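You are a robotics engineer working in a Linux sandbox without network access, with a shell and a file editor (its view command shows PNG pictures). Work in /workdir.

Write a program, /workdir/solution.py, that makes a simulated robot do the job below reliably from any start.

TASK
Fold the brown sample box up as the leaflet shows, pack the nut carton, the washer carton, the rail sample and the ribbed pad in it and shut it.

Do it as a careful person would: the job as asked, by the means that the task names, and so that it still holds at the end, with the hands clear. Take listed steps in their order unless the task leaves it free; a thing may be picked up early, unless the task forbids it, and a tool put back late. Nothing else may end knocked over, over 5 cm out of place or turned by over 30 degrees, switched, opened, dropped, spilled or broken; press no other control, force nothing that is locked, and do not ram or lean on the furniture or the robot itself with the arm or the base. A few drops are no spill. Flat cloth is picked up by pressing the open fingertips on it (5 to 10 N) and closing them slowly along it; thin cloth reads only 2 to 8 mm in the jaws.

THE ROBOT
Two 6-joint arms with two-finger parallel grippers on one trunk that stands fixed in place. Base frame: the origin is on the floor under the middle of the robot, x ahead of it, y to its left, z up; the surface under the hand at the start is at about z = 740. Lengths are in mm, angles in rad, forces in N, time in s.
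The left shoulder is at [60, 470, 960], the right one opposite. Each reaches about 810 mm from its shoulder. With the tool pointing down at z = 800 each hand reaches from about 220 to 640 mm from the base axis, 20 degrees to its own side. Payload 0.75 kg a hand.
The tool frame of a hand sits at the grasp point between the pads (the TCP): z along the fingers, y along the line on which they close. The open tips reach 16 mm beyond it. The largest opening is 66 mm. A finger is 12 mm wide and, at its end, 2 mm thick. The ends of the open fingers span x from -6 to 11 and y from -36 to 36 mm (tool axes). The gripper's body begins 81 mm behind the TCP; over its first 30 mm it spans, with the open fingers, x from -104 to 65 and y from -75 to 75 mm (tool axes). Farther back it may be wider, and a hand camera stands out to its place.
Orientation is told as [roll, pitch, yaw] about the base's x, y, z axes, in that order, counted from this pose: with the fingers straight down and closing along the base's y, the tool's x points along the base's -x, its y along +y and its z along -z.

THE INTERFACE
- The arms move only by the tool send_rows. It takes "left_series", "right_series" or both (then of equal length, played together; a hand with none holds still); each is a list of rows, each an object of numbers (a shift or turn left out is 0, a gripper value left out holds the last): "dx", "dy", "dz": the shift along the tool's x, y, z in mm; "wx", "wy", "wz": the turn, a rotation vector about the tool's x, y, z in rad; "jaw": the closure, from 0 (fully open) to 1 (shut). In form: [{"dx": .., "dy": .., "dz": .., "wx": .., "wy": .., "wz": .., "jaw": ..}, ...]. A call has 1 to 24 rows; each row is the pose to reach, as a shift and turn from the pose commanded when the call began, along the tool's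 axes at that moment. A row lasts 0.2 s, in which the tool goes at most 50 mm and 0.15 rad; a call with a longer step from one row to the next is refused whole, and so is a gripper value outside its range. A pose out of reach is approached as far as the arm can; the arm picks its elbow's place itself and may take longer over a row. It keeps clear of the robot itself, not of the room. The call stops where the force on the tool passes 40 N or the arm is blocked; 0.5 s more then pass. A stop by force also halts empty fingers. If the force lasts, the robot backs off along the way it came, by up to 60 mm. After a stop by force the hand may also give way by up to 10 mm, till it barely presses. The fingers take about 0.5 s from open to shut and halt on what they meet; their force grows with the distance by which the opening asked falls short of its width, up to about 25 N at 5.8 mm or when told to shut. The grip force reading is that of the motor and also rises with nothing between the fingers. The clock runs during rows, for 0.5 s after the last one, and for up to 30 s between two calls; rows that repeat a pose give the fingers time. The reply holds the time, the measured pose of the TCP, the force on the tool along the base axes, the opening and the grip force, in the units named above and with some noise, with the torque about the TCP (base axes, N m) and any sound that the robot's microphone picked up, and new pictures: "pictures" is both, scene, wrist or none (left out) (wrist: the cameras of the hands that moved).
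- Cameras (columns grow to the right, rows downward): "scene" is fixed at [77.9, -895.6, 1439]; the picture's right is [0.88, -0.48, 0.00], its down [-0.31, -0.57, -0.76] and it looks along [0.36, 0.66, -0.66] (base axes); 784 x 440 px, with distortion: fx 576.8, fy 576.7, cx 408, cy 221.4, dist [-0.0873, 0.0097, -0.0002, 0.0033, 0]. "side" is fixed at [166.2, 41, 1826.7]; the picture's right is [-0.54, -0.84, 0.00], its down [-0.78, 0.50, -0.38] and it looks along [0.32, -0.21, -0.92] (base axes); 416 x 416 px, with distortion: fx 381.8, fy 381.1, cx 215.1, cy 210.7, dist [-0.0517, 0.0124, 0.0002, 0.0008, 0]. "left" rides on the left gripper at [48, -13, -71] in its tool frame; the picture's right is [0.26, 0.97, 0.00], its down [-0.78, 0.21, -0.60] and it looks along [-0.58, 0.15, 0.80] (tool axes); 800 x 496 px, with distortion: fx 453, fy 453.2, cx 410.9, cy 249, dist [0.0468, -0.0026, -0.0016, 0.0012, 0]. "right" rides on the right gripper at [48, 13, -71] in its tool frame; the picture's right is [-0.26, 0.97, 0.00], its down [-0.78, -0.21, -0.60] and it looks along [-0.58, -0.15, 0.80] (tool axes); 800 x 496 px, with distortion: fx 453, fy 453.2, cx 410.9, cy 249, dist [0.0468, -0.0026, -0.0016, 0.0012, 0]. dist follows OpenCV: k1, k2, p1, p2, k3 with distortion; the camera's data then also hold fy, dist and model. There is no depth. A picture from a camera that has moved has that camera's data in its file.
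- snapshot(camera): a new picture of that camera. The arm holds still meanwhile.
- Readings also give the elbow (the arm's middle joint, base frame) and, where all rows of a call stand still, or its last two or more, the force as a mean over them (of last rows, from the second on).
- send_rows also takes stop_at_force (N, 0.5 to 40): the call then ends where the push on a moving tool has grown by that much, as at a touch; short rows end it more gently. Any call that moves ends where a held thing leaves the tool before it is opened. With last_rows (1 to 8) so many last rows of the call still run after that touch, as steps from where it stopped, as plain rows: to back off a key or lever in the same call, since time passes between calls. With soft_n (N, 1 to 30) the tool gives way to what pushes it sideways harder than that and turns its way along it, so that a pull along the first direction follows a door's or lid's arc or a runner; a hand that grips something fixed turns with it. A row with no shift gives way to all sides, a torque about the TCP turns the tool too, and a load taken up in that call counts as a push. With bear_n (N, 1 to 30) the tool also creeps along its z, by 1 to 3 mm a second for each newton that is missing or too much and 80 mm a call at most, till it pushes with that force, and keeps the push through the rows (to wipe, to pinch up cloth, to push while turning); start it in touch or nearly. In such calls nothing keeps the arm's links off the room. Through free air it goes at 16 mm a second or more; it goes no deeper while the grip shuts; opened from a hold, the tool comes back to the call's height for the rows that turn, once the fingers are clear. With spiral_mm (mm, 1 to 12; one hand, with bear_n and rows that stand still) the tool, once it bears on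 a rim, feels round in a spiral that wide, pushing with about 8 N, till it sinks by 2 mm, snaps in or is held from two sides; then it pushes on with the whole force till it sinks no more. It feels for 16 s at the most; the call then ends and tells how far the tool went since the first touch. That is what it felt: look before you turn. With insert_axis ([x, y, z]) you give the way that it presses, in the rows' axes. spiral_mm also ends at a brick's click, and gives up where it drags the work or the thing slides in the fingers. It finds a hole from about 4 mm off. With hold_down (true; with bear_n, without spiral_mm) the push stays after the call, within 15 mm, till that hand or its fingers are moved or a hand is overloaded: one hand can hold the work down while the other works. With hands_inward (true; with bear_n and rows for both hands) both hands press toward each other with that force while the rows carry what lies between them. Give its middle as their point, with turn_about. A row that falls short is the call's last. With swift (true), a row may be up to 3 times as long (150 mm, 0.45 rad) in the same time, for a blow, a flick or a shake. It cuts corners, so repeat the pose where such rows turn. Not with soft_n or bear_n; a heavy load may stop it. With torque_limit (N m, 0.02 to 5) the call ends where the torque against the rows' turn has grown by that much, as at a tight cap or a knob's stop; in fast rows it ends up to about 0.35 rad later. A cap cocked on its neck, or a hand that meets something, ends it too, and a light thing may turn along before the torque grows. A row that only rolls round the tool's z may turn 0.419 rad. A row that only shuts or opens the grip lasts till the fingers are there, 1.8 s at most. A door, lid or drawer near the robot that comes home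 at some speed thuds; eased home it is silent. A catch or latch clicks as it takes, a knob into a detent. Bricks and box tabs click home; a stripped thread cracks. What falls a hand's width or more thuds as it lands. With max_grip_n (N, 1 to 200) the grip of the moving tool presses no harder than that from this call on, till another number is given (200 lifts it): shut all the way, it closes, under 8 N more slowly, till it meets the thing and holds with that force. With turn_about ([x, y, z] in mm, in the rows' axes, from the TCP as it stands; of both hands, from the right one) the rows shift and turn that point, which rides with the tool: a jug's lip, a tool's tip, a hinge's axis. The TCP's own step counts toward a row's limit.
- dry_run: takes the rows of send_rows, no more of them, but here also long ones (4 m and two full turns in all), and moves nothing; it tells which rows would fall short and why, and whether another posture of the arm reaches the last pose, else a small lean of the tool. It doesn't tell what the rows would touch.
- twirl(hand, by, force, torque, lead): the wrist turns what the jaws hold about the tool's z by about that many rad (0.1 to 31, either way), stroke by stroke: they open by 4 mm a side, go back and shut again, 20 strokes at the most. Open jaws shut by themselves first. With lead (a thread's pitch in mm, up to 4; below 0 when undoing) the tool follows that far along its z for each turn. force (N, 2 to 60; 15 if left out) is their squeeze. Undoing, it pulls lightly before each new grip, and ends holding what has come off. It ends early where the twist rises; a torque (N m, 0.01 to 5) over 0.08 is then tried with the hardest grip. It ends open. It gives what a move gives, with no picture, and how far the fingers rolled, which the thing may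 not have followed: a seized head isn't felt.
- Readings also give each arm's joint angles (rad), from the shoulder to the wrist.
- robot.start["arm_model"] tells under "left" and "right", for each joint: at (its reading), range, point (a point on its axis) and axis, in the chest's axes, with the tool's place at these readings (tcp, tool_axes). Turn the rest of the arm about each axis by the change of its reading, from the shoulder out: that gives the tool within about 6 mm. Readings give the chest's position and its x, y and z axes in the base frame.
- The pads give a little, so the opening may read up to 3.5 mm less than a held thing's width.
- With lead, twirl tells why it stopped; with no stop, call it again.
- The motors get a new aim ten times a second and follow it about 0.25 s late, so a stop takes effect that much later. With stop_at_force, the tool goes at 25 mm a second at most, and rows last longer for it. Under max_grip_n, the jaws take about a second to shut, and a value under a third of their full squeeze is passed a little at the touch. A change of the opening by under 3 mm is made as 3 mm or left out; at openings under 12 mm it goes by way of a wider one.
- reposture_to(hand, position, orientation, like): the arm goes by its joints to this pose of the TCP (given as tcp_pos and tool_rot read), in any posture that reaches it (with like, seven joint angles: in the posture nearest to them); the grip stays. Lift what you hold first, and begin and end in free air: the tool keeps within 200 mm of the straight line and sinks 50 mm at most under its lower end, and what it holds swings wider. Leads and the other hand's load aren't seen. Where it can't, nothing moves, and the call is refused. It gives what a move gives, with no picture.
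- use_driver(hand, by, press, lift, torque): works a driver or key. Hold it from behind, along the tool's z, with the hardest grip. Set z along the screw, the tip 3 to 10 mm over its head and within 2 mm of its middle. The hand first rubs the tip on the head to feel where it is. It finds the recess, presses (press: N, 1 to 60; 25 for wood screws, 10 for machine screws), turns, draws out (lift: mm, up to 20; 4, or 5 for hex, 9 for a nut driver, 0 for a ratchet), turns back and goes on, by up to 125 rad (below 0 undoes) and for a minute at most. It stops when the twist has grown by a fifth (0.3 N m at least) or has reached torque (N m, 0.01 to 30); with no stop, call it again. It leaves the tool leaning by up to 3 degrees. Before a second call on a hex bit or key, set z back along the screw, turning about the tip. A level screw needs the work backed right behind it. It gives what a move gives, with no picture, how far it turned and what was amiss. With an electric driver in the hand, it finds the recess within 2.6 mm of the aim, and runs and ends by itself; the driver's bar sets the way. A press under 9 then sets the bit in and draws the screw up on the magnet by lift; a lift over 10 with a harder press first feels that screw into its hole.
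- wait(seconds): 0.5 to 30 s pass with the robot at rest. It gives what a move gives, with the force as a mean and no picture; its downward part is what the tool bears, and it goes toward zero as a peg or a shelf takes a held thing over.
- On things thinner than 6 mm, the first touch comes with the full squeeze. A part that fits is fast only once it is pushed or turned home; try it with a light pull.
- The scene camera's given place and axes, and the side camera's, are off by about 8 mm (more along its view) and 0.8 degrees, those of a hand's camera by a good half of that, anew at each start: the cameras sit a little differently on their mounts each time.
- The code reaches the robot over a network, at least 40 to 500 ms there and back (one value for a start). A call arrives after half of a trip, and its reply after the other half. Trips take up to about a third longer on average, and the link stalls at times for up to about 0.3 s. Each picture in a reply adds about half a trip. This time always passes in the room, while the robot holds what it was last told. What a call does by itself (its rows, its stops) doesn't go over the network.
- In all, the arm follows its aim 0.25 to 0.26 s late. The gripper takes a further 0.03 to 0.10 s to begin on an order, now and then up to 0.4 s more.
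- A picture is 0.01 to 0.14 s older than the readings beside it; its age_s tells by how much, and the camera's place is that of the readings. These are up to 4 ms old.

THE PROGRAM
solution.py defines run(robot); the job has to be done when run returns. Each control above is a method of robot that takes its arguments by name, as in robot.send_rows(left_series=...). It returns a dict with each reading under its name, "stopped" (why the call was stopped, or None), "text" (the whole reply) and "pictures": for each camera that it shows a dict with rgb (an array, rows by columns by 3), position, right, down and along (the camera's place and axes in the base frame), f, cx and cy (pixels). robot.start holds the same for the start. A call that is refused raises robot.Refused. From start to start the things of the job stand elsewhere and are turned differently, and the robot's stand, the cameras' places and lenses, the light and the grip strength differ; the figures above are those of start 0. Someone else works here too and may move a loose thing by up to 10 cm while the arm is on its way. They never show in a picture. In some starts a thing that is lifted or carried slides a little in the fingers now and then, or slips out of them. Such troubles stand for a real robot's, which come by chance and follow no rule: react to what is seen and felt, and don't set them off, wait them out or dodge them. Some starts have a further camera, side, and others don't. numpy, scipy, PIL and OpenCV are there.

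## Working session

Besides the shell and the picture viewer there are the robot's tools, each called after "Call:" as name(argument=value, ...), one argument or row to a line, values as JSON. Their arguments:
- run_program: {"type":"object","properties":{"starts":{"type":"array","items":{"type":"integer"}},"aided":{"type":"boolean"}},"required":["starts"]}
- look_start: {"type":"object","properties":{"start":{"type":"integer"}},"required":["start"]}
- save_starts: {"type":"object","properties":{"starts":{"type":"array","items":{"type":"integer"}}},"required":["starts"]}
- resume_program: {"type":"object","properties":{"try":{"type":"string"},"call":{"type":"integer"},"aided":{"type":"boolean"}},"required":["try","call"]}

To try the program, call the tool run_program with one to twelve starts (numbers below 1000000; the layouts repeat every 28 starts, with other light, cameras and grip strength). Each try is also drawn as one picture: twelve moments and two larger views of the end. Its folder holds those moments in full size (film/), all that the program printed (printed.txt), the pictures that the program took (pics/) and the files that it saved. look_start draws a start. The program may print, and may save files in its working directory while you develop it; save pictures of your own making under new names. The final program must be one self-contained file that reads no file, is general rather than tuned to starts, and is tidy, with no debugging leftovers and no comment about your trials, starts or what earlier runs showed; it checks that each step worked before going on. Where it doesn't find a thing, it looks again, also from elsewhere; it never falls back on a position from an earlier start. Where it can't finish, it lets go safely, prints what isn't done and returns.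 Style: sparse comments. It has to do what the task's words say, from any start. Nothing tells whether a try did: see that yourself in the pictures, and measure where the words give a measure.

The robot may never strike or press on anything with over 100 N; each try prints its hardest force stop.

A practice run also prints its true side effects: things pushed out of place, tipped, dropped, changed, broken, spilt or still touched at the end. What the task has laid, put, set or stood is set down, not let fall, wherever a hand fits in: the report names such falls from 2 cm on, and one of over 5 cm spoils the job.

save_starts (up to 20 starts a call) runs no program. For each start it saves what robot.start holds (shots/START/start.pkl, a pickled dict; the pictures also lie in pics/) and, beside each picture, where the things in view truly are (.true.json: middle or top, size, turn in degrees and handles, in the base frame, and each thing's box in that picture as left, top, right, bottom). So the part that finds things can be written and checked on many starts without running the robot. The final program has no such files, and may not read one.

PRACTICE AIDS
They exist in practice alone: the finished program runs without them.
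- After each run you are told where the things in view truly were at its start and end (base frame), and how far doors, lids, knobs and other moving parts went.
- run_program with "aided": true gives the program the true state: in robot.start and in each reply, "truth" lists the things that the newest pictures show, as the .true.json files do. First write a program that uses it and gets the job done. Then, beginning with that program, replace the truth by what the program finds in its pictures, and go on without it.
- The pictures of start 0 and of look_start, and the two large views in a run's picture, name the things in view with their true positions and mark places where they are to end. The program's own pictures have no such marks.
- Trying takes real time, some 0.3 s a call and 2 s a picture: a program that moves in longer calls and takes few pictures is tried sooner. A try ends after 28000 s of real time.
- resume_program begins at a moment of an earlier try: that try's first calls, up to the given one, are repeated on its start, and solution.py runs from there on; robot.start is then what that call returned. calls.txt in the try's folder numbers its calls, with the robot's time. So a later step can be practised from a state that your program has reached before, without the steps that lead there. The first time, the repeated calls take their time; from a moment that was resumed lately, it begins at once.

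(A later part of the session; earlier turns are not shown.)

```bash
cd /workdir && cat src/a_geom.py src/b_arm.py
```

```text
"""Fold the sample box from its flat blank, pack the four samples and shut the lid.

Box frame: origin in the middle of the floor, u across the box, v toward the lid, z up
from the table. Lengths are in mm, forces in N; leans and hinge angles are in degrees.
"""
import re
from collections import namedtuple
from contextlib import suppress
from functools import partial
from itertools import product

import cv2
import numpy as np
from numpy.linalg import norm
from scipy.optimize import least_squares
from scipy.spatial import ConvexHull
from scipy.spatial.transform import Rotation

TABLE_Z = 740.0
U, V, Z = np.eye(3)
NO_FORCE = np.zeros(3)


class Trouble(Exception):
    """A step could not be carried out."""


# ---------------------------------------------------------------- geometry

def turn(vector):
    return Rotation.from_rotvec(vector).as_matrix()


def turn_vector(matrix):
    return Rotation.from_matrix(matrix).as_rotvec()


def unit(vectors):
    return vectors / (norm(vectors, axis=-1, keepdims=True) + 1e-9)


def wrap(angle, period=2 * np.pi):
    return (angle + period / 2) % period - period / 2


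def heading(degrees, first, second):
    return np.cos(np.radians(degrees)) * first + np.sin(np.radians(degrees)) * second


def climb(score, start, steps):
    """Coordinate search for the maximum of score."""
    x, best = np.array(start, float), score(start)
    for scale in (1, 0.5, 0.25, 0.1, 0.05):
        moves = np.vstack([np.diag(steps), -np.diag(steps)]) * scale
        for _ in range(12):
            scores = [score(x + move) for move in moves]
            if max(scores) <= best:
                break
            x, best = x + moves[np.argmax(scores)], max(scores)
    return x


def tool(yaw, lean_u=0, lean_v=0):
    """Tool axes with the fingers down and the wrist leaning toward +u and +v."""
    yaw, lean_u, lean_v = np.radians([yaw, lean_u, lean_v])
    return turn(lean_u * V) @ turn(-lean_v * U) @ turn(yaw * Z) @ np.diag([-1.0, 1, -1])


class Frame:
    """A frame on the table; flip = -1 mirrors it, so that the hands can trade roles."""

    def __init__(self, x=0.0, y=0.0, yaw=0.0, flip=1):
        self.pose, self.flip = np.array([x, y, yaw]), flip
        self.origin = np.array([x, y, TABLE_Z])
        self.axes = turn(yaw * Z) * [1, flip, 1]

    def point(self, p):
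        return self.origin + np.asarray(p, float) @ self.axes.T

    def local(self, p):
        return (p - self.origin) @ self.axes

    def tool(self, axes):
        return self.axes @ axes * [1, self.flip, 1]

    def moved(self, change):
        return Frame(*(self.pose + change), self.flip)

    def gap(self, other):
        change = other.pose - self.pose
        return np.array([*change[:2], wrap(change[2])])


TABLE = Frame()


# ---------------------------------------------------------------- arms

UPPER_ARM = np.array([59.6, 0, 300])
FOREARM = 300.0
WRIST_TO_TCP = 200.0
TIP = np.array([2.6, 0, 16.0])
REACH = 586.0
OPEN = 66.0
JOINT_LOW = np.array([-3.0, -1.8, 0.32, -3.0, -1.8, -3.03])
JOINT_HIGH = np.array([3.0, 1.21, 3.08, 3.0, 2.18, 3.03])
JOINT_STIFFNESS = np.array([60, 330, 380, 22, 70, 8.0])
ROW_KEYS = ('dx', 'dy', 'dz', 'wx', 'wy', 'wz', 'jaw')

# A waypoint: place of the tip, tool axes, opening, force to apply, and the finger whose tip
# is meant (+1, -1, or 0 for the middle). What is left out stays as it was.
Way = namedtuple('Way', 'at axes width force finger', defaults=[None] * 5)


class Hand:
    """One arm: its kinematics, its calibration and what it was last told."""

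    def __init__(self, name, start):
        self.name, self.side = name, 1 if name == 'right' else -1
        self.shoulder = np.array([60, -470 * self.side, 960.0])
        self.offsets, self.mount_error = np.zeros(6), np.zeros(6)
        self.slack = np.zeros(6)
        self.mate, self.green = None, None
        self.read(start)
        self.finger = 0
        self.rest()
        picture, (tcp, axes) = start['pictures'][name], self.reading
        self.mount = (np.asarray(picture['position']) - tcp) @ axes, axes.T @ camera_axes(picture)

    def read(self, reply):
        axes = Rotation.from_euler('xyz', reply[self.name + '_tool_rot']).as_matrix() @ tool(0)
        self.reading = np.array(reply[self.name + '_tcp_pos'], float), axes
        self.opening, self.felt = reply[self.name + '_gripper_width'], reply[self.name + '_ft_force']

    def rest(self):
        """Take the measured pose as the commanded one, as the robot does after a stop."""
        self.sent, self.aim, self.force = self.reading, self.tip(), NO_FORCE
        self.width = np.clip(self.opening, 0, OPEN)

    def astray(self):
        return norm(self.tip()[0] - self.aim[0])

    def infer_command(self):
        """A blocked arm may drop its command without telling; where it rests in free air shows the new one."""
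        q = self.inverse(*self.reading)
        self.sent, self.aim = self.forward(q - self.lag(self.links(q)[0][3])), self.tip()

    def links(self, q):
        """A point on each joint's axis, these axes, and the tool's axes."""
        s = self.side
        base = turn(s * q[0] * Z)
        elbow = self.shoulder + base @ turn(q[1] * V) @ UPPER_ARM
        forearm = base @ turn((q[1] + q[2]) * V)
        wrist = elbow + FOREARM * forearm[:, 2]
        rolled = forearm @ turn(s * q[3] * Z)
        axes = rolled @ turn(q[4] * V) @ turn(s * q[5] * Z)
        pivots = [self.shoulder, self.shoulder, elbow, wrist, wrist, wrist]
        spins = [s * Z, base[:, 1], base[:, 1], s * forearm[:, 2], rolled[:, 1], s * axes[:, 2]]
        return np.array(pivots), np.array(spins), axes

    def forward(self, q):
        pivots, _, axes = self.links(q)
        return pivots[3] + WRIST_TO_TCP * axes[:, 2], axes

    def inverse(self, tcp, axes):
        arm = tcp - WRIST_TO_TCP * axes[:, 2] - self.shoulder
        upper, crook = norm(UPPER_ARM), np.arctan2(UPPER_ARM[0], UPPER_ARM[2])
        bend = np.arccos(np.clip((arm @ arm - upper ** 2 - FOREARM ** 2) / (2 * upper * FOREARM), -1, 1))
        pitch = (np.arctan2(norm(arm[:2]), arm[2]) - crook
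                 - np.arctan2(FOREARM * np.sin(bend), upper + FOREARM * np.cos(bend)))
        swing, s = np.arctan2(arm[1], arm[0]), self.side
        m = (turn(swing * Z) @ turn((pitch + bend + crook) * V)).T @ axes
        return np.array([s * swing, pitch, bend + crook, s * np.arctan2(m[1, 2], m[0, 2]),
                         np.arccos(np.clip(m[2, 2], -1, 1)), s * np.arctan2(m[2, 1], -m[2, 0])])

    def joints(self, tip, axes):
        return self.inverse(tip - axes @ TIP, axes)

    def arm(self, tip, axes):
        return tip - axes @ (TIP + WRIST_TO_TCP * Z) - self.shoulder

    def lean_in(self, tip, axes):
        """Lean the tool toward the shoulder as far as it takes to reach the point."""
        for _ in range(60):
            arm = self.arm(tip, axes)
            if norm(arm) <= REACH:
                return axes
            axes = turn(0.01 * unit(np.cross(axes[:, 2], arm))) @ axes
        raise Trouble(f'the {self.name} hand cannot reach {tip.round()}')

    def tip(self):
        tcp, axes = self.forward(self.inverse(*self.reading) + self.offsets)
        return tcp + axes @ TIP, axes

    def camera(self, q, offsets, mount_error):
        tcp, axes = self.forward(q + offsets)
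        return tcp + axes @ (self.mount[0] + mount_error[:3]), axes @ turn(mount_error[3:]) @ self.mount[1]

    def lag(self, wrist):
        """How far the joints rest from their command; the shoulder's share grows with the reach."""
        load = norm((wrist - self.shoulder)[:2]) / 500
        friction = np.array([0.0015, 0.016 * load, 0.006, 0.002, 0.003, 0.003])
        return [0, 0.025 * load - 0.017, -0.001, 0, 0.002, 0] - friction * self.slack

    def plan(self, frame, ways, step, twist):
        """Rows through the waypoints, with friction, sag and the wanted force fed forward."""
        rows = []
        for way in ways:
            (p0, r0), w0, f0 = self.aim, self.width, self.force
            finger = self.finger if way.finger is None else way.finger * frame.flip
            r1 = r0 if way.axes is None else frame.tool(way.axes)
            w1 = w0 if way.width is None else way.width
            f1 = f0 if way.force is None else frame.axes @ way.force
            p1 = p0
            if way.at is not None:
                p1 = frame.point(way.at) - r1[:, 1] * finger * w1 / 2 + tip_rise(r1, finger) * Z
            r1 = self.lean_in(p1, r1)
            q0, q1, swing = self.joints(p0, r0), self.joints(p1, r1), turn_vector(r0.T @ r1)
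            far = norm(swing) > 0.8 or norm(p1 - p0) > 150
            count = int(np.ceil(max(norm(p1 - p0) / step, norm(swing) / twist, norm(f1 - f0) / 3,
                                    abs(w1 - w0) / 25, far * abs(q1 - q0).max() / twist, 1)))
            last = q0
            for t in np.arange(1, count + 1) / count:
                p, w = p0 + t * (p1 - p0), w0 + t * (w1 - w0)
                r = self.lean_in(p, self.forward(q0 + t * (q1 - q0))[1] if far else r0 @ turn(t * swing))
                q = self.joints(p, r)
                self.slack, last = np.clip(self.slack + (q - last) / 0.002, -1, 1), q
                pivots, spins, _ = self.links(q)
                torque = np.cross(spins, p + r[:, 1] * finger * w / 2 - pivots) @ (f0 + t * (f1 - f0)) / 1000
                q = q - self.offsets
                if (q < JOINT_LOW).any() or (q > JOINT_HIGH).any():
                    raise Trouble(f'the {self.name} arm would pass a joint limit')
                q = np.clip(q - self.lag(pivots[3]) + torque / JOINT_STIFFNESS, JOINT_LOW, JOINT_HIGH)
                rows.append((*self.forward(q), 1 - w / OPEN))
            self.aim, self.width, self.force, self.finger = (p1, r1), w1, f1, finger
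        return rows


def tip_rise(axes, finger):
    """How far the lowest corner of a leaning fingertip lies under its middle."""
    across = max(axes[2, 2] - 2 * finger * axes[2, 1], 0) if finger else 2 * abs(axes[2, 1])
    return 4.3 * abs(axes[2, 0]) + across


def camera_axes(picture):
    return np.array([picture['right'], picture['down'], picture['along']], float).T


def between(a, b, t):
    return a[0] + t * (b[0] - a[0]), a[1] @ turn(t * turn_vector(a[1].T @ b[1])), b[2]


class Arms:
    """Plays waypoints on both arms and takes pictures with their cameras."""

    def __init__(self, robot):
        self.robot = robot
        self.left, self.right = self.hands = Hand('left', robot.start), Hand('right', robot.start)
        self.left.mate, self.right.mate = self.right, self.left
        self.clicks = 0

    def move(self, frame, paths, step=30, twist=0.12, hold=0, carrying=False, **options):
        paths = {hand: paths.get(hand, [Way()]) for hand in self.hands if hand in paths or hand.force.any()}
        saved = {hand: dict(vars(hand)) for hand in paths}
        try:
            rows = {hand: hand.plan(frame, ways, step, twist) for hand, ways in paths.items()}
        except Trouble:
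            for hand, state in saved.items():
                vars(hand).update(state)
            raise
        count = max(map(len, rows.values())) + hold
        rows = [{hand: own[min(k, len(own) - 1)] for hand, own in rows.items()} for k in range(count)]
        while rows:
            rows = self.subdivide(rows)
            stop = self.send(rows[:24], options)
            if not stop:
                rows = rows[24:]
            elif 'held thing' in stop and not carrying:
                for hand in self.hands:
                    hand.sent = hand.reading
                row = re.search(r'row (\d+)', stop)
                rows = rows[min(int(row[1]) if row else 24, len(rows), 24) - 1:]
            else:
                for hand in self.hands:
                    hand.rest()
                raise Trouble(stop)

    @staticmethod
    def subdivide(rows):
        result, last = [], {hand: hand.sent for hand in rows[0]}
        for row in rows:
            parts = 1 + int(max(max(norm(row[h][0] - last[h][0]) / 48,
                                    norm(turn_vector(last[h][1].T @ row[h][1])) / 0.145) for h in row))
            result += [{h: between(last[h], row[h], (k + 1) / parts) for h in row} for k in range(parts)]
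            last = row
        return result

    def send(self, rows, options):
        series = {}
        for hand in rows[0]:
            tcp, axes = hand.sent
            series[hand.name + '_series'] = [
                dict(zip(ROW_KEYS, map(float, [*(p - tcp) @ axes, *turn_vector(axes.T @ r), jaw])))
                for p, r, jaw in (row[hand] for row in rows)]
        reply = self.robot.send_rows(**series, **options)
        for hand in rows[0]:
            hand.sent = rows[-1][hand][:2]
        self.hear(reply)
        return reply['stopped']

    def wait(self, seconds):
        self.hear(self.robot.wait(seconds=seconds))

    def hear(self, reply):
        self.clicks += reply['text'].count('click')
        for hand in self.hands:
            hand.read(reply)

    def view(self, hand):
        if hand.astray() > 16:
            raise Trouble(f'the {hand.name} hand is not where it was sent')
        return View(hand, self.robot.snapshot(camera=hand.name)['pictures'][hand.name])
```

```bash
cd /workdir && cat src/c_see.py src/d_box.py
```

```text
# ---------------------------------------------------------------- seeing

MAP_CELL = 4.0
MAP_X, MAP_Y = np.meshgrid(np.arange(100, 900, MAP_CELL), np.arange(-700, 700, MAP_CELL), indexing='ij')


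def sample(image, pixels):
    pixels = pixels.astype(np.float32)
    return cv2.remap(image.astype(np.float32), pixels[..., 0], pixels[..., 1], cv2.INTER_LINEAR)


def cells(points):
    """Map indices of points on the table."""
    index = np.rint((points[..., :2] - [MAP_X[0, 0], MAP_Y[0, 0]]) / MAP_CELL).astype(int)
    return index[..., 0].clip(0, MAP_X.shape[0] - 1), index[..., 1].clip(0, MAP_X.shape[1] - 1)


def fill_hull(mask, pixels):
    cv2.fillConvexPoly(mask, cv2.convexHull(np.rint(pixels * 8).astype(np.int32)), 1, shift=3)


class View:
    """A hand camera's picture, with its colours told relative to the table's green."""

    def __init__(self, hand, picture):
        self.hand, self.opening, self.lens = hand, hand.opening, picture
        axes = Rotation.from_matrix(camera_axes(picture) @ hand.mount[1].T).as_matrix()
        self.q = hand.inverse(np.asarray(picture['position']) - axes @ hand.mount[0], axes)
        self.rgb = cv2.GaussianBlur(np.asarray(picture['rgb'], np.float32), (0, 0), 0.9)
        self.size = self.rgb.shape[:2]
        red, green, blue = np.log(self.rgb + 4).transpose(2, 0, 1)
        tone = np.stack([red - green, blue - green, green], -1)
        clear = FINGERS.silhouette(self, self.fingers(hand.mount_error)) == 0
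        greenish = tone[clear & (tone[..., 0] < -0.13) & (tone[..., 1] < -0.08) & (green > 3.6)]
        if len(greenish) > 8000 or hand.green is None:
            hand.green = np.median(greenish, 0) if len(greenish) else np.array([-0.23, -0.24, 4.7])
        self.red, self.blue, self.light = (tone - hand.green).transpose(2, 0, 1)
        self.clear = clear
        lit = clear & (self.light > -1.0)
        metal = (self.red + self.blue > 0.23) & (self.light > 0.15)
        self.table = lit & (self.red < 0.14) & (abs(self.blue) < 0.17) & ~metal
        self.sheen = clear & (abs(self.red + self.blue - 0.2) < 0.12) & (self.red < 0.16) & (abs(self.light - 0.27) < 0.18)
        self.card = lit & (abs(self.red - 0.42) < 0.22) & (abs(self.blue + 0.12) < 0.24)

    def fingers(self, mount_error):
        place, axes = self.hand.mount[0] + mount_error[:3], turn(mount_error[3:]) @ self.hand.mount[1]
        return np.array([axes.T] * 2), (np.outer([0.5, -0.5], self.opening * V) - place) @ axes

    def camera(self):
        return self.hand.camera(self.q, self.hand.offsets, self.hand.mount_error)

    def project(self, points):
        """Pixels of points given in the camera's axes."""
        k1, k2, p1, p2, _ = self.lens['dist']
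        x, y = (np.clip(points[..., k] / np.maximum(points[..., 2], 1), -6, 6) for k in (0, 1))
        r2 = np.minimum(x * x + y * y, 1.5)
        gain = 1 + k1 * r2 + k2 * r2 * r2
        x, y = x * gain + 2 * p1 * x * y + p2 * (r2 + 2 * x * x), y * gain + p1 * (r2 + 2 * y * y) + 2 * p2 * x * y
        return np.stack([self.lens['cx'] + self.lens['f'] * x, self.lens['cy'] + self.lens['fy'] * y], -1)

    def on_table(self, pixel, height):
        """Where the ray through a pixel comes down to that height; None if it is too far for how low the camera is."""
        place, axes = self.camera()
        ray = axes @ [(pixel[0] - self.lens['cx']) / self.lens['f'], (pixel[1] - self.lens['cy']) / self.lens['fy'], 1]
        drop = place[2] - TABLE_Z - height
        return place - ray * drop / ray[2] if unit(ray)[2] < -np.clip(drop / 250, 0.2, 0.45) else None

    def top_down(self, image, height=0.0):
        place, axes = self.camera()
        points = (np.stack([MAP_X, MAP_Y, np.full_like(MAP_X, TABLE_Z + height)], -1) - place) @ axes
        return sample(image, self.project(points))


class Shape:
    """Convex parts, given by their corners and sampled along their edges."""

    def __init__(self, parts):
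        rows = []
        for part, corners in enumerate(parts):
            hull = ConvexHull(corners)
            for (face, k), other in np.ndenumerate(hull.neighbors):
                first, second = hull.equations[[face, other], :3]
                if face < other and first @ second < 0.9999:
                    a, b = hull.points[np.delete(hull.simplices[face], k)]
                    rows += [[part, 0 < t < 1, *(a + t * (b - a)), *unit(b - a), *first, *second]
                             for t in np.linspace(0, 1, int(norm(b - a) / 4) + 2)]
        rows = np.array(rows)
        self.part, self.inner = rows[:, 0].astype(int), rows[:, 1] > 0
        self.vectors = rows[:, 2:].reshape(-1, 4, 3)

    def placed(self, poses, chosen=slice(None)):
        """Points, edge directions and the two face normals, for poses (axes, origins) of the parts."""
        axes, origins = poses[0][self.part[chosen]], poses[1][self.part[chosen]]
        points, along, first, second = np.einsum('nij,nkj->kni', axes, self.vectors[chosen])
        return points + origins, along, first, second

    def silhouette(self, view, poses, chosen=True):
        points = self.placed(poses)[0]
        pixels, mask = view.project(points), np.zeros(view.size, np.uint8)
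        for part in np.unique(self.part[(points[:, 2] > 10) & chosen]):
            fill_hull(mask, pixels[(self.part == part) & (points[:, 2] > 10)])
        return mask


def prism(outline, height):
    return [(u, v, z) for u, v in outline for z in (0, height)]


FINGER = np.array([(-1.63, -0.09, 15.85), (6.82, 0.08, 16.24), (8.4, 2.24, 15), (-1.6, 2.2, 15),
                   (-25.1, 6.2, -51), (21.3, 28.8, -48.2), (21, 7, -48), (-25, 28, -51)])
FINGERS = Shape([FINGER, FINGER * [1, -1, 1]])


def in_camera(camera, frame, poses):
    place, axes = camera
    return axes.T @ frame.axes @ poses[0], (frame.point(poses[1]) - place) @ axes


def match_edges(view, shape, poses, inside, outside, span, usable):
    """For the samples on the shape's silhouette, the nearest step from inside to outside."""
    points, along, first, second = shape.placed(poses)
    pixels = view.project(points)
    normals = unit(view.project(points + along) - pixels)[:, ::-1] * [1, -1]
    normals *= np.sign(((view.project(points + first + second) - pixels) * normals).sum(1))[:, None]
    rim = ((points * first).sum(1) * (points * second).sum(1) < 0) & (points[:, 2] > 30) & shape.inner & usable
    rim &= (pixels > 0).all(1) & (pixels < view.size[::-1]).all(1)
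    rim &= sample(shape.silhouette(view, poses), pixels[:, None] + normals[:, None] * [[3], [7]]).max(1) < 0.1
    chosen = np.flatnonzero(rim)
    if not len(chosen):
        return chosen, pixels[chosen], normals[chosen], 0
    offsets = np.arange(-span - 3, span + 3.1, 0.5)
    lines = pixels[chosen, None] + normals[chosen, None] * offsets[:, None]
    rgb, within, without = (sample(image, lines) for image in (view.rgb, inside, outside))
    strength = norm(rgb[:, 8:-4] - rgb[:, 4:-8], axis=2) * (within[:, :-12] > 0.5) * (without[:, 12:] > 0.5)
    strength /= 1 + (offsets[6:-6] / span) ** 2
    best, found = strength.argmax(1), strength.max(1) > 5
    seen = ((within + without)[:, [0, -1]] > 0.5).all(1)
    return chosen[found], lines[found, best[found] + 6], normals[chosen[found]], int((seen | found).sum())


Fit = namedtuple('Fit', 'x covariance inliers share')


def fit_edges(view, shape, place, sigma, inside, outside, spans, usable=True):
    """Adjust the parameters of place(x), a priori zero +- sigma, till the shape's edges match the picture."""
    sigma = np.array(sigma, float)
    x = np.zeros(len(sigma))
    for span in spans:
        chosen, pixels, normals, seen = match_edges(view, shape, place(x), inside, outside, span, usable)
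        scale = max(span / 4, 1.0)

        def misfit(y):
            return ((view.project(shape.placed(place(y), chosen)[0]) - pixels) * normals).sum(1)

        slopes = np.array([(misfit(x + d) - misfit(x - d)) / (2 * d.sum()) for d in np.diag(sigma / 100)])
        for _ in range(5):
            errors = misfit(x)
            weighted = slopes * 0.2 / (scale ** 2 + errors ** 2)
            covariance = np.linalg.inv(weighted @ slopes.T + np.diag(sigma ** -2))
            x = x - covariance @ (weighted @ errors + x / sigma ** 2)
    inliers = int((abs(misfit(x)) < 2).sum())
    return Fit(x, covariance, inliers, inliers / max(seen, 1))


# ---------------------------------------------------------------- the box

def rectangle(u0, u1, v0, v1):
    return [(u0, v0), (u1, v0), (u1, v1), (u0, v1)]


def mirrored(outline, s):
    return [(s * u, v) for u, v in outline]


CARD = 3.0
HINGE_Z = 1.4
WALL = 48.0
LID = 143.1

# Each panel: the one it hangs on, a point of its hinge, the way it points when flat, its outline.
Panel = namedtuple('Panel', 'parent hinge out outline')
PANELS = {
    'floor': Panel(None, None, None, rectangle(-96.3, 96.3, -76.6, 76.6)),
    'front wall': Panel('floor', -76.6 * V, -V, rectangle(-97.8, 97.8, -124.6, -76.6)),
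    'wall top': Panel('front wall', -124.6 * V, -V, rectangle(-93.5, 93.5, -131.5, -124.6)),
    'inner wall': Panel('wall top', -131.5 * V, -V, [(-93.4, -131.5), (93.4, -131.5), (91.5, -176.1), (-91.5, -176.1)]),
    'back wall': Panel('floor', 76.6 * V, V, rectangle(-96, 96, 76.6, 124.5)),
    'lid': Panel('back wall', 124.5 * V, V, rectangle(-92, 92, 124.5, 267.6)),
    'flap': Panel('lid', 267.6 * V, V, [(-86.9, 267.6), (86.9, 267.6), (75.2, 306.9), (-75.2, 306.9)]),
}
for _s in (1, -1):
    PANELS['tab', _s] = Panel('inner wall', -176.1 * V, -V, rectangle(37.3 * _s, 69.5 * _s, -179.1, -176.1))
    PANELS['side', _s] = Panel('floor', 96.3 * _s * U, _s * U, rectangle(96.3 * _s, 144.9 * _s, -73.3, 73.3))
    PANELS['front ear', _s] = Panel(('side', _s), -73.3 * V, -V, mirrored(
        [(99.5, -73.3), (143, -73.3), (143, -111.8), (133, -131.8), (99.5, -131.8)], _s))
    PANELS['back ear', _s] = Panel(('side', _s), 73.3 * V, V, mirrored(
        [(99.4, 73.3), (142.4, 73.3), (142.4, 108.7), (132.4, 128.6), (99.4, 128.6)], _s))
    PANELS['wing', _s] = Panel('lid', 92 * _s * U, _s * U, mirrored(
        [(92, 130.5), (104.6, 135), (117.4, 148.2), (131.6, 174.1), (131.6, 245.2), (92, 260.6)], _s))
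BOX = Shape([prism(panel.outline, CARD) for panel in PANELS.values()])


def panel_poses(angles):
    poses = {}
    for name, panel in PANELS.items():
        axes, origin = poses.get(panel.parent, (np.eye(3), np.zeros(3)))
        if angles.get(name):
            hinge, fold = panel.hinge + HINGE_Z * Z, turn(np.radians(angles[name]) * np.cross(panel.out, Z))
            axes, origin = axes @ fold, origin + axes @ (hinge - fold @ hinge)
        poses[name] = axes, origin
    return tuple(np.array(column) for column in zip(*poses.values()))


FLAT = panel_poses({})


def footprint(frame, outlines):
    mask = np.zeros(MAP_X.shape, np.uint8)
    for outline in outlines:
        points = frame.point(np.pad(outline, ((0, 0), (0, 1))))
        fill_hull(mask, (points[:, 1::-1] - [MAP_Y[0, 0], MAP_X[0, 0]]) / MAP_CELL)
    return mask


def blank_print(frame):
    return footprint(frame, [panel.outline for panel in PANELS.values()])


def find_blank(views):
    """Coarse pose of the flat blank, from anywhere on the table."""
    votes = [view.top_down(view.card.astype(float) - view.table) for view in views]
    evidence = sum(votes) / (sum(map(abs, votes)) + 0.5)
    middle, half, best = np.array(MAP_X.shape) // 2, 90, (0, None)
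    for yaw in np.radians(np.arange(0, 360, 3)):
        inside = blank_print(Frame(MAP_X[tuple(middle)], MAP_Y[tuple(middle)], yaw))
        pattern = 2.0 * inside - cv2.dilate(inside, np.ones((17, 17)))
        pattern = pattern[middle[0] - half:middle[0] + half + 1, middle[1] - half:middle[1] + half + 1]
        score = cv2.filter2D(evidence, -1, pattern, borderType=cv2.BORDER_CONSTANT) / abs(pattern).sum()
        cell = np.unravel_index(score.argmax(), score.shape)
        if score[cell] > best[0]:
            best = score[cell], (MAP_X[cell], MAP_Y[cell], yaw)
    if best[0] < 0.25:
        raise Trouble('the flat box is not to be seen')
    x, y, yaw = best[1]
    return Frame(x, y, wrap(yaw, np.pi), 1 if np.cos(yaw) > 0 else -1)


def carried_by(names):
    """Which samples of the box's edges lie on these panels or on those that hang on them."""
    carried = set(names)
    for name, panel in PANELS.items():
        if panel.parent in carried:
            carried.add(name)
    return np.array([name in carried for name in PANELS])[BOX.part]


def refit_box(view, frame, angles, spans, ignored=()):
    """The pose of the box and the angles of its bent hinges, from values close by; None if it isn't there."""
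    (place, axes), bent = view.camera(), [name for name in angles if angles[name]]

    def state(x):
        return frame.moved(x[:3]), {**angles, **{name: angles[name] + d for name, d in zip(bent, x[9:])}}

    def placed(x):
        moved, changed = state(x)
        return in_camera((place + x[3:6], turn(x[6:9]) @ axes), moved, panel_poses(changed))

    sigma = [10, 10, 0.04] + [0.6] * 3 + [0.002] * 3 + [3] * len(bent)
    fit = fit_edges(view, BOX, placed, sigma, view.card, view.table, spans, ~carried_by(ignored))
    return state(fit.x) if fit.inliers >= 25 and fit.share >= 0.6 else None


def agreement(view, frame, angles, ignored=()):
    """How well the box's silhouette covers the card and spares the table."""
    inside = BOX.silhouette(view, in_camera(view.camera(), frame, panel_poses(angles)), ~carried_by(ignored)) > 0
    return np.count_nonzero(inside & view.card) - np.count_nonzero(inside & view.table)


def hidden_by_box(view, frame, angles, point):
    """The pixels in which panels of the box stand between the camera and things near that point."""
    place, axes = view.camera()
    turns, origins = poses = in_camera((place, axes), frame, panel_poses(angles))
    camera_side, point_side = (((p - origins) * turns[:, :, 2]).sum(1) for p in (0, (point - place) @ axes))
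    return cv2.dilate(BOX.silhouette(view, poses, (camera_side * point_side < 0)[BOX.part]), np.ones((9, 9))) > 0


def read_wall(view, frame, angles, wall, rest):
    """Little of a raised wall's own outline shows, so its angle is sought with that of the panel it carries."""
    pairs = product(np.arange(0, 91, 2.0), np.arange(0, 93, 9.2))
    return max(pairs, key=lambda pair: agreement(view, frame, {**angles, wall: pair[0], rest: pair[1]}))[0]


def read_hinge(view, frame, angles, name, ignored):
    """A hinge's angle, by the silhouette and by the contrast along the panel's edges."""
    if name == 'back wall' or name == 'front wall' and angles[name] > 20 and ignored:
        return read_wall(view, frame, angles, name, ignored[0])
    contrast = np.hypot(*np.gradient(view.light)) * cv2.erode(view.clear.astype(np.uint8), np.ones((9, 9)))
    own = BOX.part == list(PANELS).index(name)

    def score(angle):
        guess = {**angles, name: angle}
        points = BOX.placed(in_camera(view.camera(), frame, panel_poses(guess)), own)[0]
        edges = np.minimum(sample(contrast, view.project(points)[None]), 0.06).mean()
        return agreement(view, frame, guess, ignored) + 30000 * edges

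    lowest = -50 if angles[PANELS[name].parent] > 45 and name != 'wall top' else 0
    return max(np.arange(lowest, 93 if name == 'front wall' else 112, 2.0), key=score)


def locate_box(view, frame, angles, unsure):
    """The pose of the box and its hinge angles; those named unsure may be anything."""
    spans = 24, 12, 6, 4
    for _ in range(2):
        start, guess = unsure and refit_box(view, frame, angles, spans, unsure) or (frame, angles)
        for k, name in enumerate(unsure):
            guess = {**guess, name: read_hinge(view, start, guess, name, unsure[k + 1:])}
        state = refit_box(view, start, guess, spans)
        if state:
            return state
        pose = climb(lambda p: agreement(view, Frame(*p, frame.flip), guess), frame.pose, [30, 30, 0.15])
        frame = Frame(*pose, frame.flip)
    return None


class Calibration:
    """Joint offsets and camera mounts of both arms, from pictures of the flat blank."""

    SIGMA = np.array([0.04] * 6 + [3.5] * 3 + [0.007] * 3)
    NOISE = np.diag(np.array([0.5] * 3 + [0.002] * 3) ** 2)

    def __init__(self, hands):
        self.hands, self.frames, self.sightings, self.mounts = hands, [], [], []

    def add_fingers(self, view):
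        dark = (view.light < -0.8) | (view.light < -0.3) & (view.blue > 0.1)
        ground = (view.light > -0.8) & (abs(view.blue + 0.05) < 0.2)
        fit = fit_edges(view, FINGERS, view.fingers, self.SIGMA[6:], dark, ground, (35, 20, 10, 5, 3))
        if fit.inliers >= 22 and fit.share >= 0.85:
            self.mounts.append((view.hand, fit.x, np.linalg.inv(np.linalg.cholesky(fit.covariance + 4 * self.NOISE))))

    def add_blank(self, view, spans):
        """Find the camera relative to the blank, which lies at about the newest of self.frames."""
        frame, (place, axes) = self.frames[-1], view.camera()

        def camera(x):
            return place + x[:3], turn(x[3:]) @ axes

        fit = fit_edges(view, BOX, lambda x: in_camera(camera(x), frame, FLAT),
                        [20] * 3 + [0.06] * 3, view.card, view.table, spans)
        if fit.inliers < 50 or fit.share < 0.7:
            return False
        whiten = np.linalg.inv(np.linalg.cholesky(fit.covariance + self.NOISE))
        self.sightings.append((view.hand, view.q, len(self.frames) - 1, frame, camera(fit.x), whiten))
        return True

    def solve(self):
        def split(x):
            errors = dict(zip(self.hands, x[:24].reshape(2, 12)))
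            return errors, [frame.moved(d) for frame, d in zip(self.frames, x[24:].reshape(-1, 3))]

        def residuals(x):
            errors, frames = split(x)
            terms = [whiten @ (errors[hand][6:] - seen) for hand, seen, whiten in self.mounts]
            for hand, q, k, then, (seen_place, seen_axes), whiten in self.sightings:
                place, axes = hand.camera(q, errors[hand][:6], errors[hand][6:])
                swing = then.axes @ frames[k].axes.T @ axes @ seen_axes.T
                terms.append(whiten @ np.r_[then.point(frames[k].local(place)) - seen_place, turn_vector(swing)])
            return np.concatenate([x / sigma] + [term / (1 + term @ term / 40) ** 0.35 for term in terms])

        sigma = np.r_[self.SIGMA, self.SIGMA, [100, 100, 0.5] * len(self.frames)]
        start = np.concatenate([np.r_[hand.offsets, hand.mount_error] for hand in self.hands])
        x = least_squares(residuals, np.pad(start, (0, len(sigma) - 24)), x_scale=sigma, max_nfev=15).x
        errors, self.frames = split(x)
        for hand in self.hands:
            hand.offsets, hand.mount_error = errors[hand][:6], errors[hand][6:]
            hand.aim = hand.tip()
        return self.frames[-1]
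```

```bash
cd /workdir && cat src/e_items.py
```

```text
# ---------------------------------------------------------------- the samples

def purple(view):
    return (view.blue > 0.42) & (view.red > 0.15) & (view.light > -1.2)


def yellow(view):
    overexposed = (view.rgb[..., 1] > 222) & (view.blue < 0.05) & (abs(view.red - 0.22) < 0.09)
    return (view.blue + 0.8 * abs(view.red - 0.35) < -0.3) & (view.light > -0.8) | overexposed


def pale(view):
    return (abs(view.red - 0.2) < 0.2) & (abs(view.blue - 0.24) < 0.17) & (view.light > -0.15) & ~view.table


def black(view):
    return (view.light < -0.9) | (view.light < -0.3) & (view.red > 0.1) & (abs(view.blue - 0.3) < 0.17)


Item = namedtuple('Item', 'name size colour label')
ITEMS = (Item('nut carton', (62, 42, 19), purple, True), Item('washer carton', (62, 42, 19), yellow, True),
         Item('rail sample', (80, 20, 20), pale, False), Item('ribbed pad', (45, 45, 18), black, False))
Sighting = namedtuple('Sighting', 'frame size score')


def outline(size, margin=0):
    return rectangle(-size[0] / 2 - margin, size[0] / 2 + margin, -size[1] / 2 - margin, size[1] / 2 + margin)


def fit_block(view, coloured, visible, size, centre):
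    """Lay a block of that size over the pixels that have its colours, and then on its edges."""
    place, axes = view.camera()
    corners, rim = np.array(prism(outline(size), size[2])), np.array(prism(outline(size, 5), size[2]))
    distance = max((centre - place) @ axes[:, 2], 60)
    radius = int(norm(size) * view.lens['f'] / distance) + 10
    corner = view.project((centre - place) @ axes).astype(int) - radius
    bare = (view.table | view.sheen | view.card) & visible & ~coloured
    own, clear, ground, cartons = (cv2.warpAffine(image.astype(np.float32), np.c_[np.eye(2), -corner], (2 * radius,) * 2)
                                   for image in (coloured & visible, visible, bare, purple(view) | yellow(view)))
    gap = int(4 * view.lens['f'] / distance) * 2 + 1
    own = cv2.morphologyEx(own, cv2.MORPH_CLOSE, cv2.getStructuringElement(cv2.MORPH_ELLIPSE, (gap, gap)))
    ground *= 1 - own
    evidence = own - np.maximum(ground, cartons * (1 - own))

    def drawn(pose, points):
        mask = np.zeros(own.shape, np.float32)
        fill_hull(mask, view.project((Frame(*pose).point(points) - place) @ axes) - corner)
        return mask

    def score(pose):
        return np.vdot(0.3 * drawn(pose, corners[1::2]) + drawn(pose, corners), evidence)

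    def placed(change):
        return in_camera((place, axes), Frame(*pose + change), (np.eye(3)[None], np.zeros((1, 3))))

    pose = climb(score, max(([*centre[:2], yaw] for yaw in np.arange(12) * np.pi / 12), key=score), [10, 10, 0.25])
    spans = [max(mm * view.lens['f'] / distance, 3) for mm in (9, 5, 2.5, 1.2)]
    pose = pose + fit_edges(view, Shape([corners]), placed, [8, 8, 0.15], visible & ~bare, bare, spans).x
    top, ring = drawn(pose, corners[1::2]), drawn(pose, rim) - drawn(pose, corners)
    shown = np.vdot(top + ring, clear) / max((top + ring).sum(), 1)
    filled = np.vdot(top, own) / max(np.vdot(top, clear), 1)
    apart = np.vdot(ring, ground) / max(np.vdot(ring, clear), 1)
    return Sighting(Frame(*pose), size, filled + apart + shown if min(shown + 0.05, filled, apart) > 0.6 else 0)


def blobs(view, mask):
    """Where the patches of a mask lie on the table, and their areas there."""
    mask = cv2.morphologyEx(mask.astype(np.uint8), cv2.MORPH_OPEN, np.ones((2, 2)))
    _, _, stats, pixels = cv2.connectedComponentsWithStats(cv2.morphologyEx(mask, cv2.MORPH_CLOSE, np.ones((7, 7))))
    for area, pixel in zip(stats[1:, cv2.CC_STAT_AREA], pixels[1:]):
        centre = view.on_table(pixel, 14)
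        if centre is not None and 170 < centre[0] < 840 and abs(centre[1]) < 660:
            yield centre, area * (norm(centre - view.camera()[0]) / view.lens['f']) ** 2


def sight_item(view, item, size, hidden, near=None, radius=0):
    """The best match for the item in a picture, within the radius of a place if one is given."""
    colour, sightings = item.colour(view), []
    # Dull metal and the sheen on the table look alike, so both readings are tried.
    for usable in (view.clear & ~view.sheen, view.clear)[:1 + (item.colour is pale)]:
        own = (colour | pale(view) & item.label) & usable
        for centre, area in blobs(view, colour & usable):
            if 0.12 < area / np.prod(item.size[:2]) < 4 and (near is None or norm((centre - near)[:2]) < radius):
                sightings.append(fit_block(view, own, view.clear & ~hidden(centre), size, centre))
    return max((sighting for sighting in sightings if sighting.score), key=lambda s: s.score, default=None)


Grasp = namedtuple('Grasp', 'tip axes strain')
GRIP_DEPTH = 12.0
GRIP_WIDTH = 10.0
# In the tool's axes from the tip: where to hover for two looks, and balls of 35 mm round the gripper's body.
HOVER, CLOSE_BY = np.array([(30, 0, -110), (26, 0, -52)])
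BODY = np.array([(45, 0, -100), (-5, 50, -105), (-5, -50, -105), (-85, 0, -128), (0, 0, -170), (0, 0, -230)])
PLATFORM = (-500, -900, -500), (180, 900, 93)
RAISED_LID = (-100, 70, 0), (100, 238, 160)


def clearance(tip, axes, frame, block):
    """How far the body of a hand that comes down to the tip stays from a block."""
    points = frame.local(tip + np.vstack([BODY, BODY + HOVER]) @ axes.T)
    return norm(points - points.clip(*block), axis=1).min() - 35


def lid_in_way(box, tip, axes):
    return max(12 - clearance(tip, axes, box, RAISED_LID), 0)


def walls_in_way(box, width, tip, axes):
    """How badly the opened fingers would meet the walls, with their tips or at the rim's height."""
    corners = [(a * x, b * (width / 2 + y), z) for x, y, z in ((11, 14, 0), (13, 20, -40)) for a in (-1, 1) for b in (-1, 1)]
    return 10 * max((abs(box.local(tip + corners @ axes.T)[:, :2]) - (93, 68)).max(), 0)


def choose_grasp(hand, sighting, lean, room, in_way):
    """Across the thing's width with the given lean if possible, else the least strained way to reach it."""
    length, width, _ = sighting.size
    tip, grasps = sighting.frame.point(grip_point(sighting)), []
    for quarter in range(0, 4, 1 if length == width else 2):
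        for skew in (0, 12, -12, 24, -24):
            for leaning in (lean, 0, 20, 30, 38):
                wanted = sighting.frame.axes @ turn(np.radians(90 * quarter + skew) * Z) @ tool(0, -leaning)
                if norm(hand.arm(tip, wanted)) > REACH + 40:
                    continue
                axes = hand.lean_in(tip, wanted)
                q, extra = hand.joints(tip, axes), np.degrees(norm(turn_vector(axes.T @ wanted)))
                if q[4] < 0.3 or abs(q[5]) > 2.75 or abs(q[3]) > 2.0 or abs(axes[2, 0]) > 0.66:
                    continue
                space = room[cells(tip + np.outer([-40, -32, 32, 40], axes[:, 1]))].min()
                strain = abs(skew) + 2 * extra + 0.5 * abs(leaning - lean)
                strain += 2 * max(5 - clearance(tip, axes, TABLE, PLATFORM), 0)
                strain += in_way(tip, axes) if in_way else 0
                grasps.append((strain + 2 * max(8 - space, 0) + abs(q[5]) + abs(q[3]), Grasp(tip, axes, strain)))
    if not grasps:
        raise Trouble(f'the {hand.name} hand cannot reach it')
    return min(grasps, key=lambda pair: pair[0])[1]


def grip_point(sighting):
    return (min(sighting.size) - GRIP_DEPTH) * Z


def distance_to(mask):
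    """For each cell of the map, how far it is from the mask."""
    return cv2.distanceTransform((mask == 0).astype(np.uint8), cv2.DIST_L2, 5).clip(max=250) * MAP_CELL


def edge_points(size):
    return np.array([(a * size[0] / 2, b * size[1] / 2, 0) for a in (-1, -0.5, 0, 0.5, 1) for b in (-1, 0, 1)])
```

```bash
cd /workdir && sed -n 1,260p src/f_job.py
```

```text
# ---------------------------------------------------------------- the job

# Where both arms reach every crease, for a lid that points to the left.
WORK_POSE = (402.0, -45.0, np.radians(-8))
# Tip and leans for the right hand; the left one mirrors them.
SURVEY = (((400, -140, 280), (-80, 0, -20)), ((440, -350, 300), (0, 0, 0)), ((300, -330, 300), (0, 10, 0)),
          ((330, -130, 290), (0, 5, -10)), ((400, -260, 280), (90, 0, -10)), ((470, -300, 250), (150, -20, -5)))
SURVEY_SHIFTS = (0, 0, 0), (40, -30, 30), (-30, -10, 40)
# Views of the blank in the box frame, for the hand at its front wall and the hand at its lid.
FORE_VIEWS = (((30, -150, 150), (90, 0, 10)), ((40, -20, 110), (90, 8, -25)), ((-60, -130, 130), (0, 0, -15)),
              ((0, -40, 140), (-90, 0, -25)))
AFT_VIEWS = (((0, 250, 150), (90, 0, 25)), ((40, 170, 130), (80, 0, 35)), ((-60, 220, 130), (0, 0, 25)),
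             ((0, 260, 160), (-90, 0, 10)))
FRONT_VIEW = Way((-20, -160, 210), tool(90, 0, 3), OPEN, NO_FORCE, 0)
LID_VIEW = Way((20, 240, 210), tool(90, 0, 33), OPEN, NO_FORCE, 0)
SIDE_VIEWS = {s: FRONT_VIEW._replace(at=(60 * s - 10, -175, 165)) for s in (1, -1)}
BACK_VIEW = LID_VIEW._replace(at=(45, 170, 215))
WING_VIEWS = {s: LID_VIEW._replace(at=(40 * s + 20, 210, 220)) for s in (1, -1)}
STAND_BACK = Way((0, -260, 170), tool(90), OPEN, NO_FORCE, 0)
AFT_STAND_BACK = Way((-30, 330, 225), tool(-90, 0, 20))
OVER_LID = 225.0
# The part of the floor that the fingers reach and the lid's wings and flap leave free, and each item's place in it.
INSIDE_MIDDLE, INSIDE_HALF = np.array([(0, 3), (67, 59.5)])
SLOTS = {'nut carton': (46, 12), 'washer carton': (-46, 27), 'rail sample': (0, 18), 'ribbed pad': (-43, -36)}
TRIES = 4
Held = namedtuple('Held', 'hand item origin axes offset')


def arc(hinge, out, angle, radius, push=0.0, squeeze=0.0):
    """The waypoint on a panel's outer face, pushing it round its hinge and squeezing it toward the hinge."""
    along, round_ = heading(angle, out, Z), heading(angle + 90, out, Z)
    return Way(hinge + HINGE_Z * (Z - round_) + radius * along, force=push * round_ - squeeze * along)


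def lid_way(wall, lid, radius, push=1.0):
    """The waypoint on the lid's outside; under a low lid the finger meets it at its far edge."""
    hinge, slope = PANELS['back wall'].hinge + WALL * heading(wall, V, Z), wall + lid
    if slope >= 45:
        return arc(hinge, V, slope, radius, push)
    way = arc(hinge, V, slope, LID, push)
    return way._replace(at=way.at - (LID - radius) * heading(45, V, Z))


def corner_way(lid, flap, push):
    """One finger on the lid and the other on its flap."""
    upper = lid_way(90, lid, 123).at
    hinge = PANELS['back wall'].hinge + WALL * Z + LID * heading(90 + lid, V, Z)
    span = upper - arc(hinge, V, 90 + lid + flap, 24).at
    return Way(upper, tool(0, 0, -np.degrees(np.arctan2(span[2], span[1]))), norm(span), (0, push, -0.5), 1)


class Job:
    """The fore hand works on the front wall's side of the box, the aft hand on the lid's side."""

    def __init__(self, robot):
        self.arms, self.troubles = Arms(robot), (Trouble, robot.Refused)
        self.calibration = Calibration(self.arms.hands)
        self.box = self.fore = self.aft = self.holder = None
        self.angles, self.unsure = dict.fromkeys(PANELS, 0.0), []
        self.free = np.zeros(MAP_X.shape, bool)
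        self.places, self.packed, self.fallen, self.held = {}, [], set(), None

    def move(self, paths, **options):
        self.arms.move(self.box, paths, **options)

    def rise(self, hand, height):
        """Let off the force and go straight up, if the hand is lower."""
        at = TABLE.local(hand.aim[0])
        self.arms.move(TABLE, {hand: [Way(force=NO_FORCE, finger=0), Way((*at[:2], max(at[2], height)))]}, step=20)

    def bear_down(self, hands, force):
        """Make up the pressure of hands that touch, going by what they feel."""
        self.arms.move(TABLE, {hand: [Way(force=hand.force - (force - hand.felt[2]) * Z)] for hand in hands})

    def touch(self, hand, at):
        """Come down on the table; gives the shift that makes the touch a light one."""
        self.move({hand: [Way(at), Way(force=-2 * Z)]}, step=3)
        return np.clip((hand.felt[2] - 10) / 3.5, -2, 8) * Z

    # ------------------------------------------------------------ finding the things

    def survey(self, shift=(0, 0, 0)):
        views = []
        for hand in self.arms.hands:
            self.rise(hand, 240)
        for at, leans in SURVEY:
            paths = {hand: [Way(np.add(at, shift) * [1, hand.side, 1], Frame(flip=hand.side).tool(tool(*leans)), OPEN)]
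                     for hand in self.arms.hands}
            self.arms.move(TABLE, paths, step=40, hold=1)
            views += [self.arms.view(hand) for hand in self.arms.hands]
        return views

    def calibrate(self, views):
        """Refine the calibration and the pose of the blank; tells whether both hands saw it."""
        calibration, known = self.calibration, len(self.calibration.sightings)
        self.box = find_blank(views)
        calibration.frames.append(self.box)
        for spans in ((60, 40, 25, 12, 6, 4), (24, 12, 6, 3), (8, 4, 3)):
            del calibration.sightings[known:]
            good = {view.hand for view in views if calibration.add_blank(view, spans)}
            self.box = calibration.solve()
        return len(good) == 2

    def find_things(self):
        for shift in SURVEY_SHIFTS:
            views = self.survey(shift)
            for view in views:
                self.calibration.add_fingers(view)
            if not self.calibrate(views):
                continue
            self.fore, self.aft = (self.arms.right, self.arms.left)[::self.box.flip]
            self.free |= sum(view.top_down(view.table) > 0.9 for view in views) > 0
            for item in ITEMS:
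                self.note_item(item, views)
            if len(self.places) == len(ITEMS):
                break
        if self.fore is None:
            raise Trouble('the flat box was not found')

    def note_item(self, item, views, near=None, radius=0):
        """Note where the pictures show the item; one that has fallen may stand on its edge."""
        length, width, height = item.size
        for size in (item.size, (length, height, width))[:1 + (item in self.fallen)]:
            sightings = [sight_item(view, item, size, partial(hidden_by_box, view, self.box, self.angles), near, radius)
                         for view in views]
            if any(sightings):
                self.set_place(item, max(filter(None, sightings), key=lambda s: s.score))
                return True
        return False

    def set_place(self, item, sighting):
        if item in self.places:
            old = self.places[item]
            self.free |= footprint(old.frame, [outline(old.size, 12)]) > 0
        self.places[item] = sighting

    def room(self, item):
        """How far each cell of the table is from everything but this item and the flat box."""
        own = self.places[item]
        taken = ~(self.free | (blank_print(self.box) | footprint(own.frame, [outline(own.size, 14)]) > 0))
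        taken = cv2.morphologyEx(taken.astype(np.uint8), cv2.MORPH_OPEN, np.ones((3, 3)))
        for other, place in self.places.items():
            if other != item:
                taken |= footprint(place.frame, [outline(place.size)])
        return distance_to(taken)

    def look(self, hand, way):
        """Measure the box's pose and hinge angles from about this waypoint."""
        for shift in ((0, 0, 0), (-40, 0, 50), (30, 0, 100)):
            self.move({hand: [way._replace(at=np.add(way.at, shift))]}, hold=1)
            view = self.arms.view(hand)
            state = locate_box(view, self.box, self.angles, self.unsure)
            if state:
                (self.box, self.angles), self.unsure = state, []
                return view
        raise Trouble('the box is not where it was')

    # ------------------------------------------------------------ handling the samples

    def in_box(self, item):
        return self.angles['front wall'] > 45 and (abs(self.box.local(self.places[item].frame.origin)) < (95, 76, 1)).all()

    def hand_for(self, item):
        if self.in_box(item):
            return self.fore
        return self.arms.left if self.places[item].frame.pose[1] > 0 else self.arms.right

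    def packing_lean(self, hand):
        return 20 if hand is self.aft else 5

    def grasp_for(self, item, lid_up):
        hand, place = self.hand_for(item), self.places[item]
        in_way = lid_up and partial(lid_in_way, self.work_frame())
        if self.in_box(item):
            in_way = partial(walls_in_way, self.box, place.size[1])
        return choose_grasp(hand, place, self.packing_lean(hand), self.room(item), in_way)

    def travel(self, hand, at, axes, height, **options):
        """Go to a point given in the base frame, at no less than that height, and over the lid if it is in the way."""
        here, there = TABLE.local(hand.aim[0]), TABLE.local(at)
        height = max(here[2], there[2], height)
        if self.angles['back wall'] > 10:
            track = self.box.local(TABLE.point(np.linspace(here, there, 20)))
            if (abs(track[:, :2] - (0, 165)) < (190, 95)).all(1).any() and norm((there - here)[:2]) > 60:
                height = max(height, OVER_LID)
        ways = [Way((*here[:2], height), finger=0), Way((*there[:2], height), axes), Way(there)]
        self.arms.move(TABLE, {hand: ways}, **options)

    def make_way(self, hand):
        """Take the other hand out of this one's way to the box."""
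        other = hand.mate
        if self.angles['back wall'] > 10 and norm(self.box.local(other.aim[0])[:2]) < 250:
            way = STAND_BACK if other is self.fore else AFT_STAND_BACK
            self.travel(other, self.box.point(way.at), self.box.tool(way.axes), 120)

    def search(self, item):
        """Look for an item that is not where it was: from above that place first, then all over the table."""
        if item in self.places:
            hand, near = self.hand_for(item), self.places[item].frame.origin
            outward = unit((near - hand.shoulder) * [1, 1, 0])
            self.make_way(hand)
            for swing in (0, 0.9):
                facing = turn((np.arctan2(outward[1], outward[0]) + swing * hand.side) * Z)
                self.travel(hand, near - 110 * facing[:, 0] + 250 * Z, facing @ tool(0), 250, hold=1)
                if self.note_item(item, [self.arms.view(hand)], near, 220):
                    return
        if not any(self.note_item(item, self.survey(shift)) for shift in SURVEY_SHIFTS):
            raise Trouble(f'the {item.name} was not found')

    def locate(self, item):
        if item not in self.places or not self.places[item].score:
            self.search(item)

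    def approach(self, item):
        """Come down over the item till two looks agree on where it lies; gives the hand and the grasp."""
        self.locate(item)
        for tries in range(2 * TRIES):
            hand, grasp = self.hand_for(item), self.grasp_for(item, self.angles['back wall'] > 10)
            self.make_way(hand)
            self.arms.move(TABLE, {hand: [Way(width=OPEN)]})
            self.travel(hand, grasp.tip + grasp.axes @ HOVER, grasp.axes, 90, hold=1)
            grasp = self.follow(hand, item, grasp, 20)
            if grasp and self.in_box(item):
                self.arms.move(TABLE, {hand: [Way(TABLE.local(grasp.tip + 65 * Z), grasp.axes)]}, step=15)
            elif grasp:
                self.arms.move(TABLE, {hand: [Way(TABLE.local(grasp.tip + grasp.axes @ CLOSE_BY), grasp.axes)]},
                               step=15, hold=1)
                grasp = self.follow(hand, item, grasp, 8) if tries < TRIES else grasp
            if grasp:
                return hand, grasp
        raise Trouble(f'the {item.name} could not be approached')

    def follow(self, hand, item, grasp, tolerance):
        """Look at the item again and shift the grasp with it; None if it lies farther off than that."""
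        before = self.places[item]
        if not self.note_item(item, [self.arms.view(hand)], before.frame.origin, 130):
            self.search(item)
            return None
        change = before.frame.gap(self.places[item].frame)
        swing = wrap(change[2], np.pi / 2 if before.size[0] == before.size[1] else np.pi)
        if norm(change[:2]) > tolerance or abs(swing) > tolerance / 45 or before.size != self.places[item].size:
            return None
        tip = grasp.tip + [*change[:2], 0]
        return Grasp(tip, hand.lean_in(tip, turn(swing * Z) @ grasp.axes), grasp.strain)

    def grip(self, hand, item, grasp):
        place = self.places[item]
        at, width = TABLE.local(grasp.tip) + CARD * Z * self.in_box(item), place.size[1]
        opening = min(width + 12, OPEN) if self.in_box(item) else OPEN
        self.arms.move(TABLE, {hand: [Way(at + 22 * Z, width=opening), Way(at)]}, step=6, hold=1)
        self.arms.move(TABLE, {hand: [Way(width=GRIP_WIDTH)]}, hold=4)
        tip, axes = hand.tip()
        self.held = Held(hand, item, place, grasp.axes, axes.T @ ((grasp.tip - tip) * [1, 1, 0]) * [1, 0, 1])
        self.check_held()
        self.arms.move(TABLE, {hand: [Way(at + 38 * Z)]}, step=10, carrying=True)
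        self.check_held()

    def holding(self):
        return self.held and any(-5 < self.held.hand.opening - width < 12 for width in self.held.item.size[1:])
```

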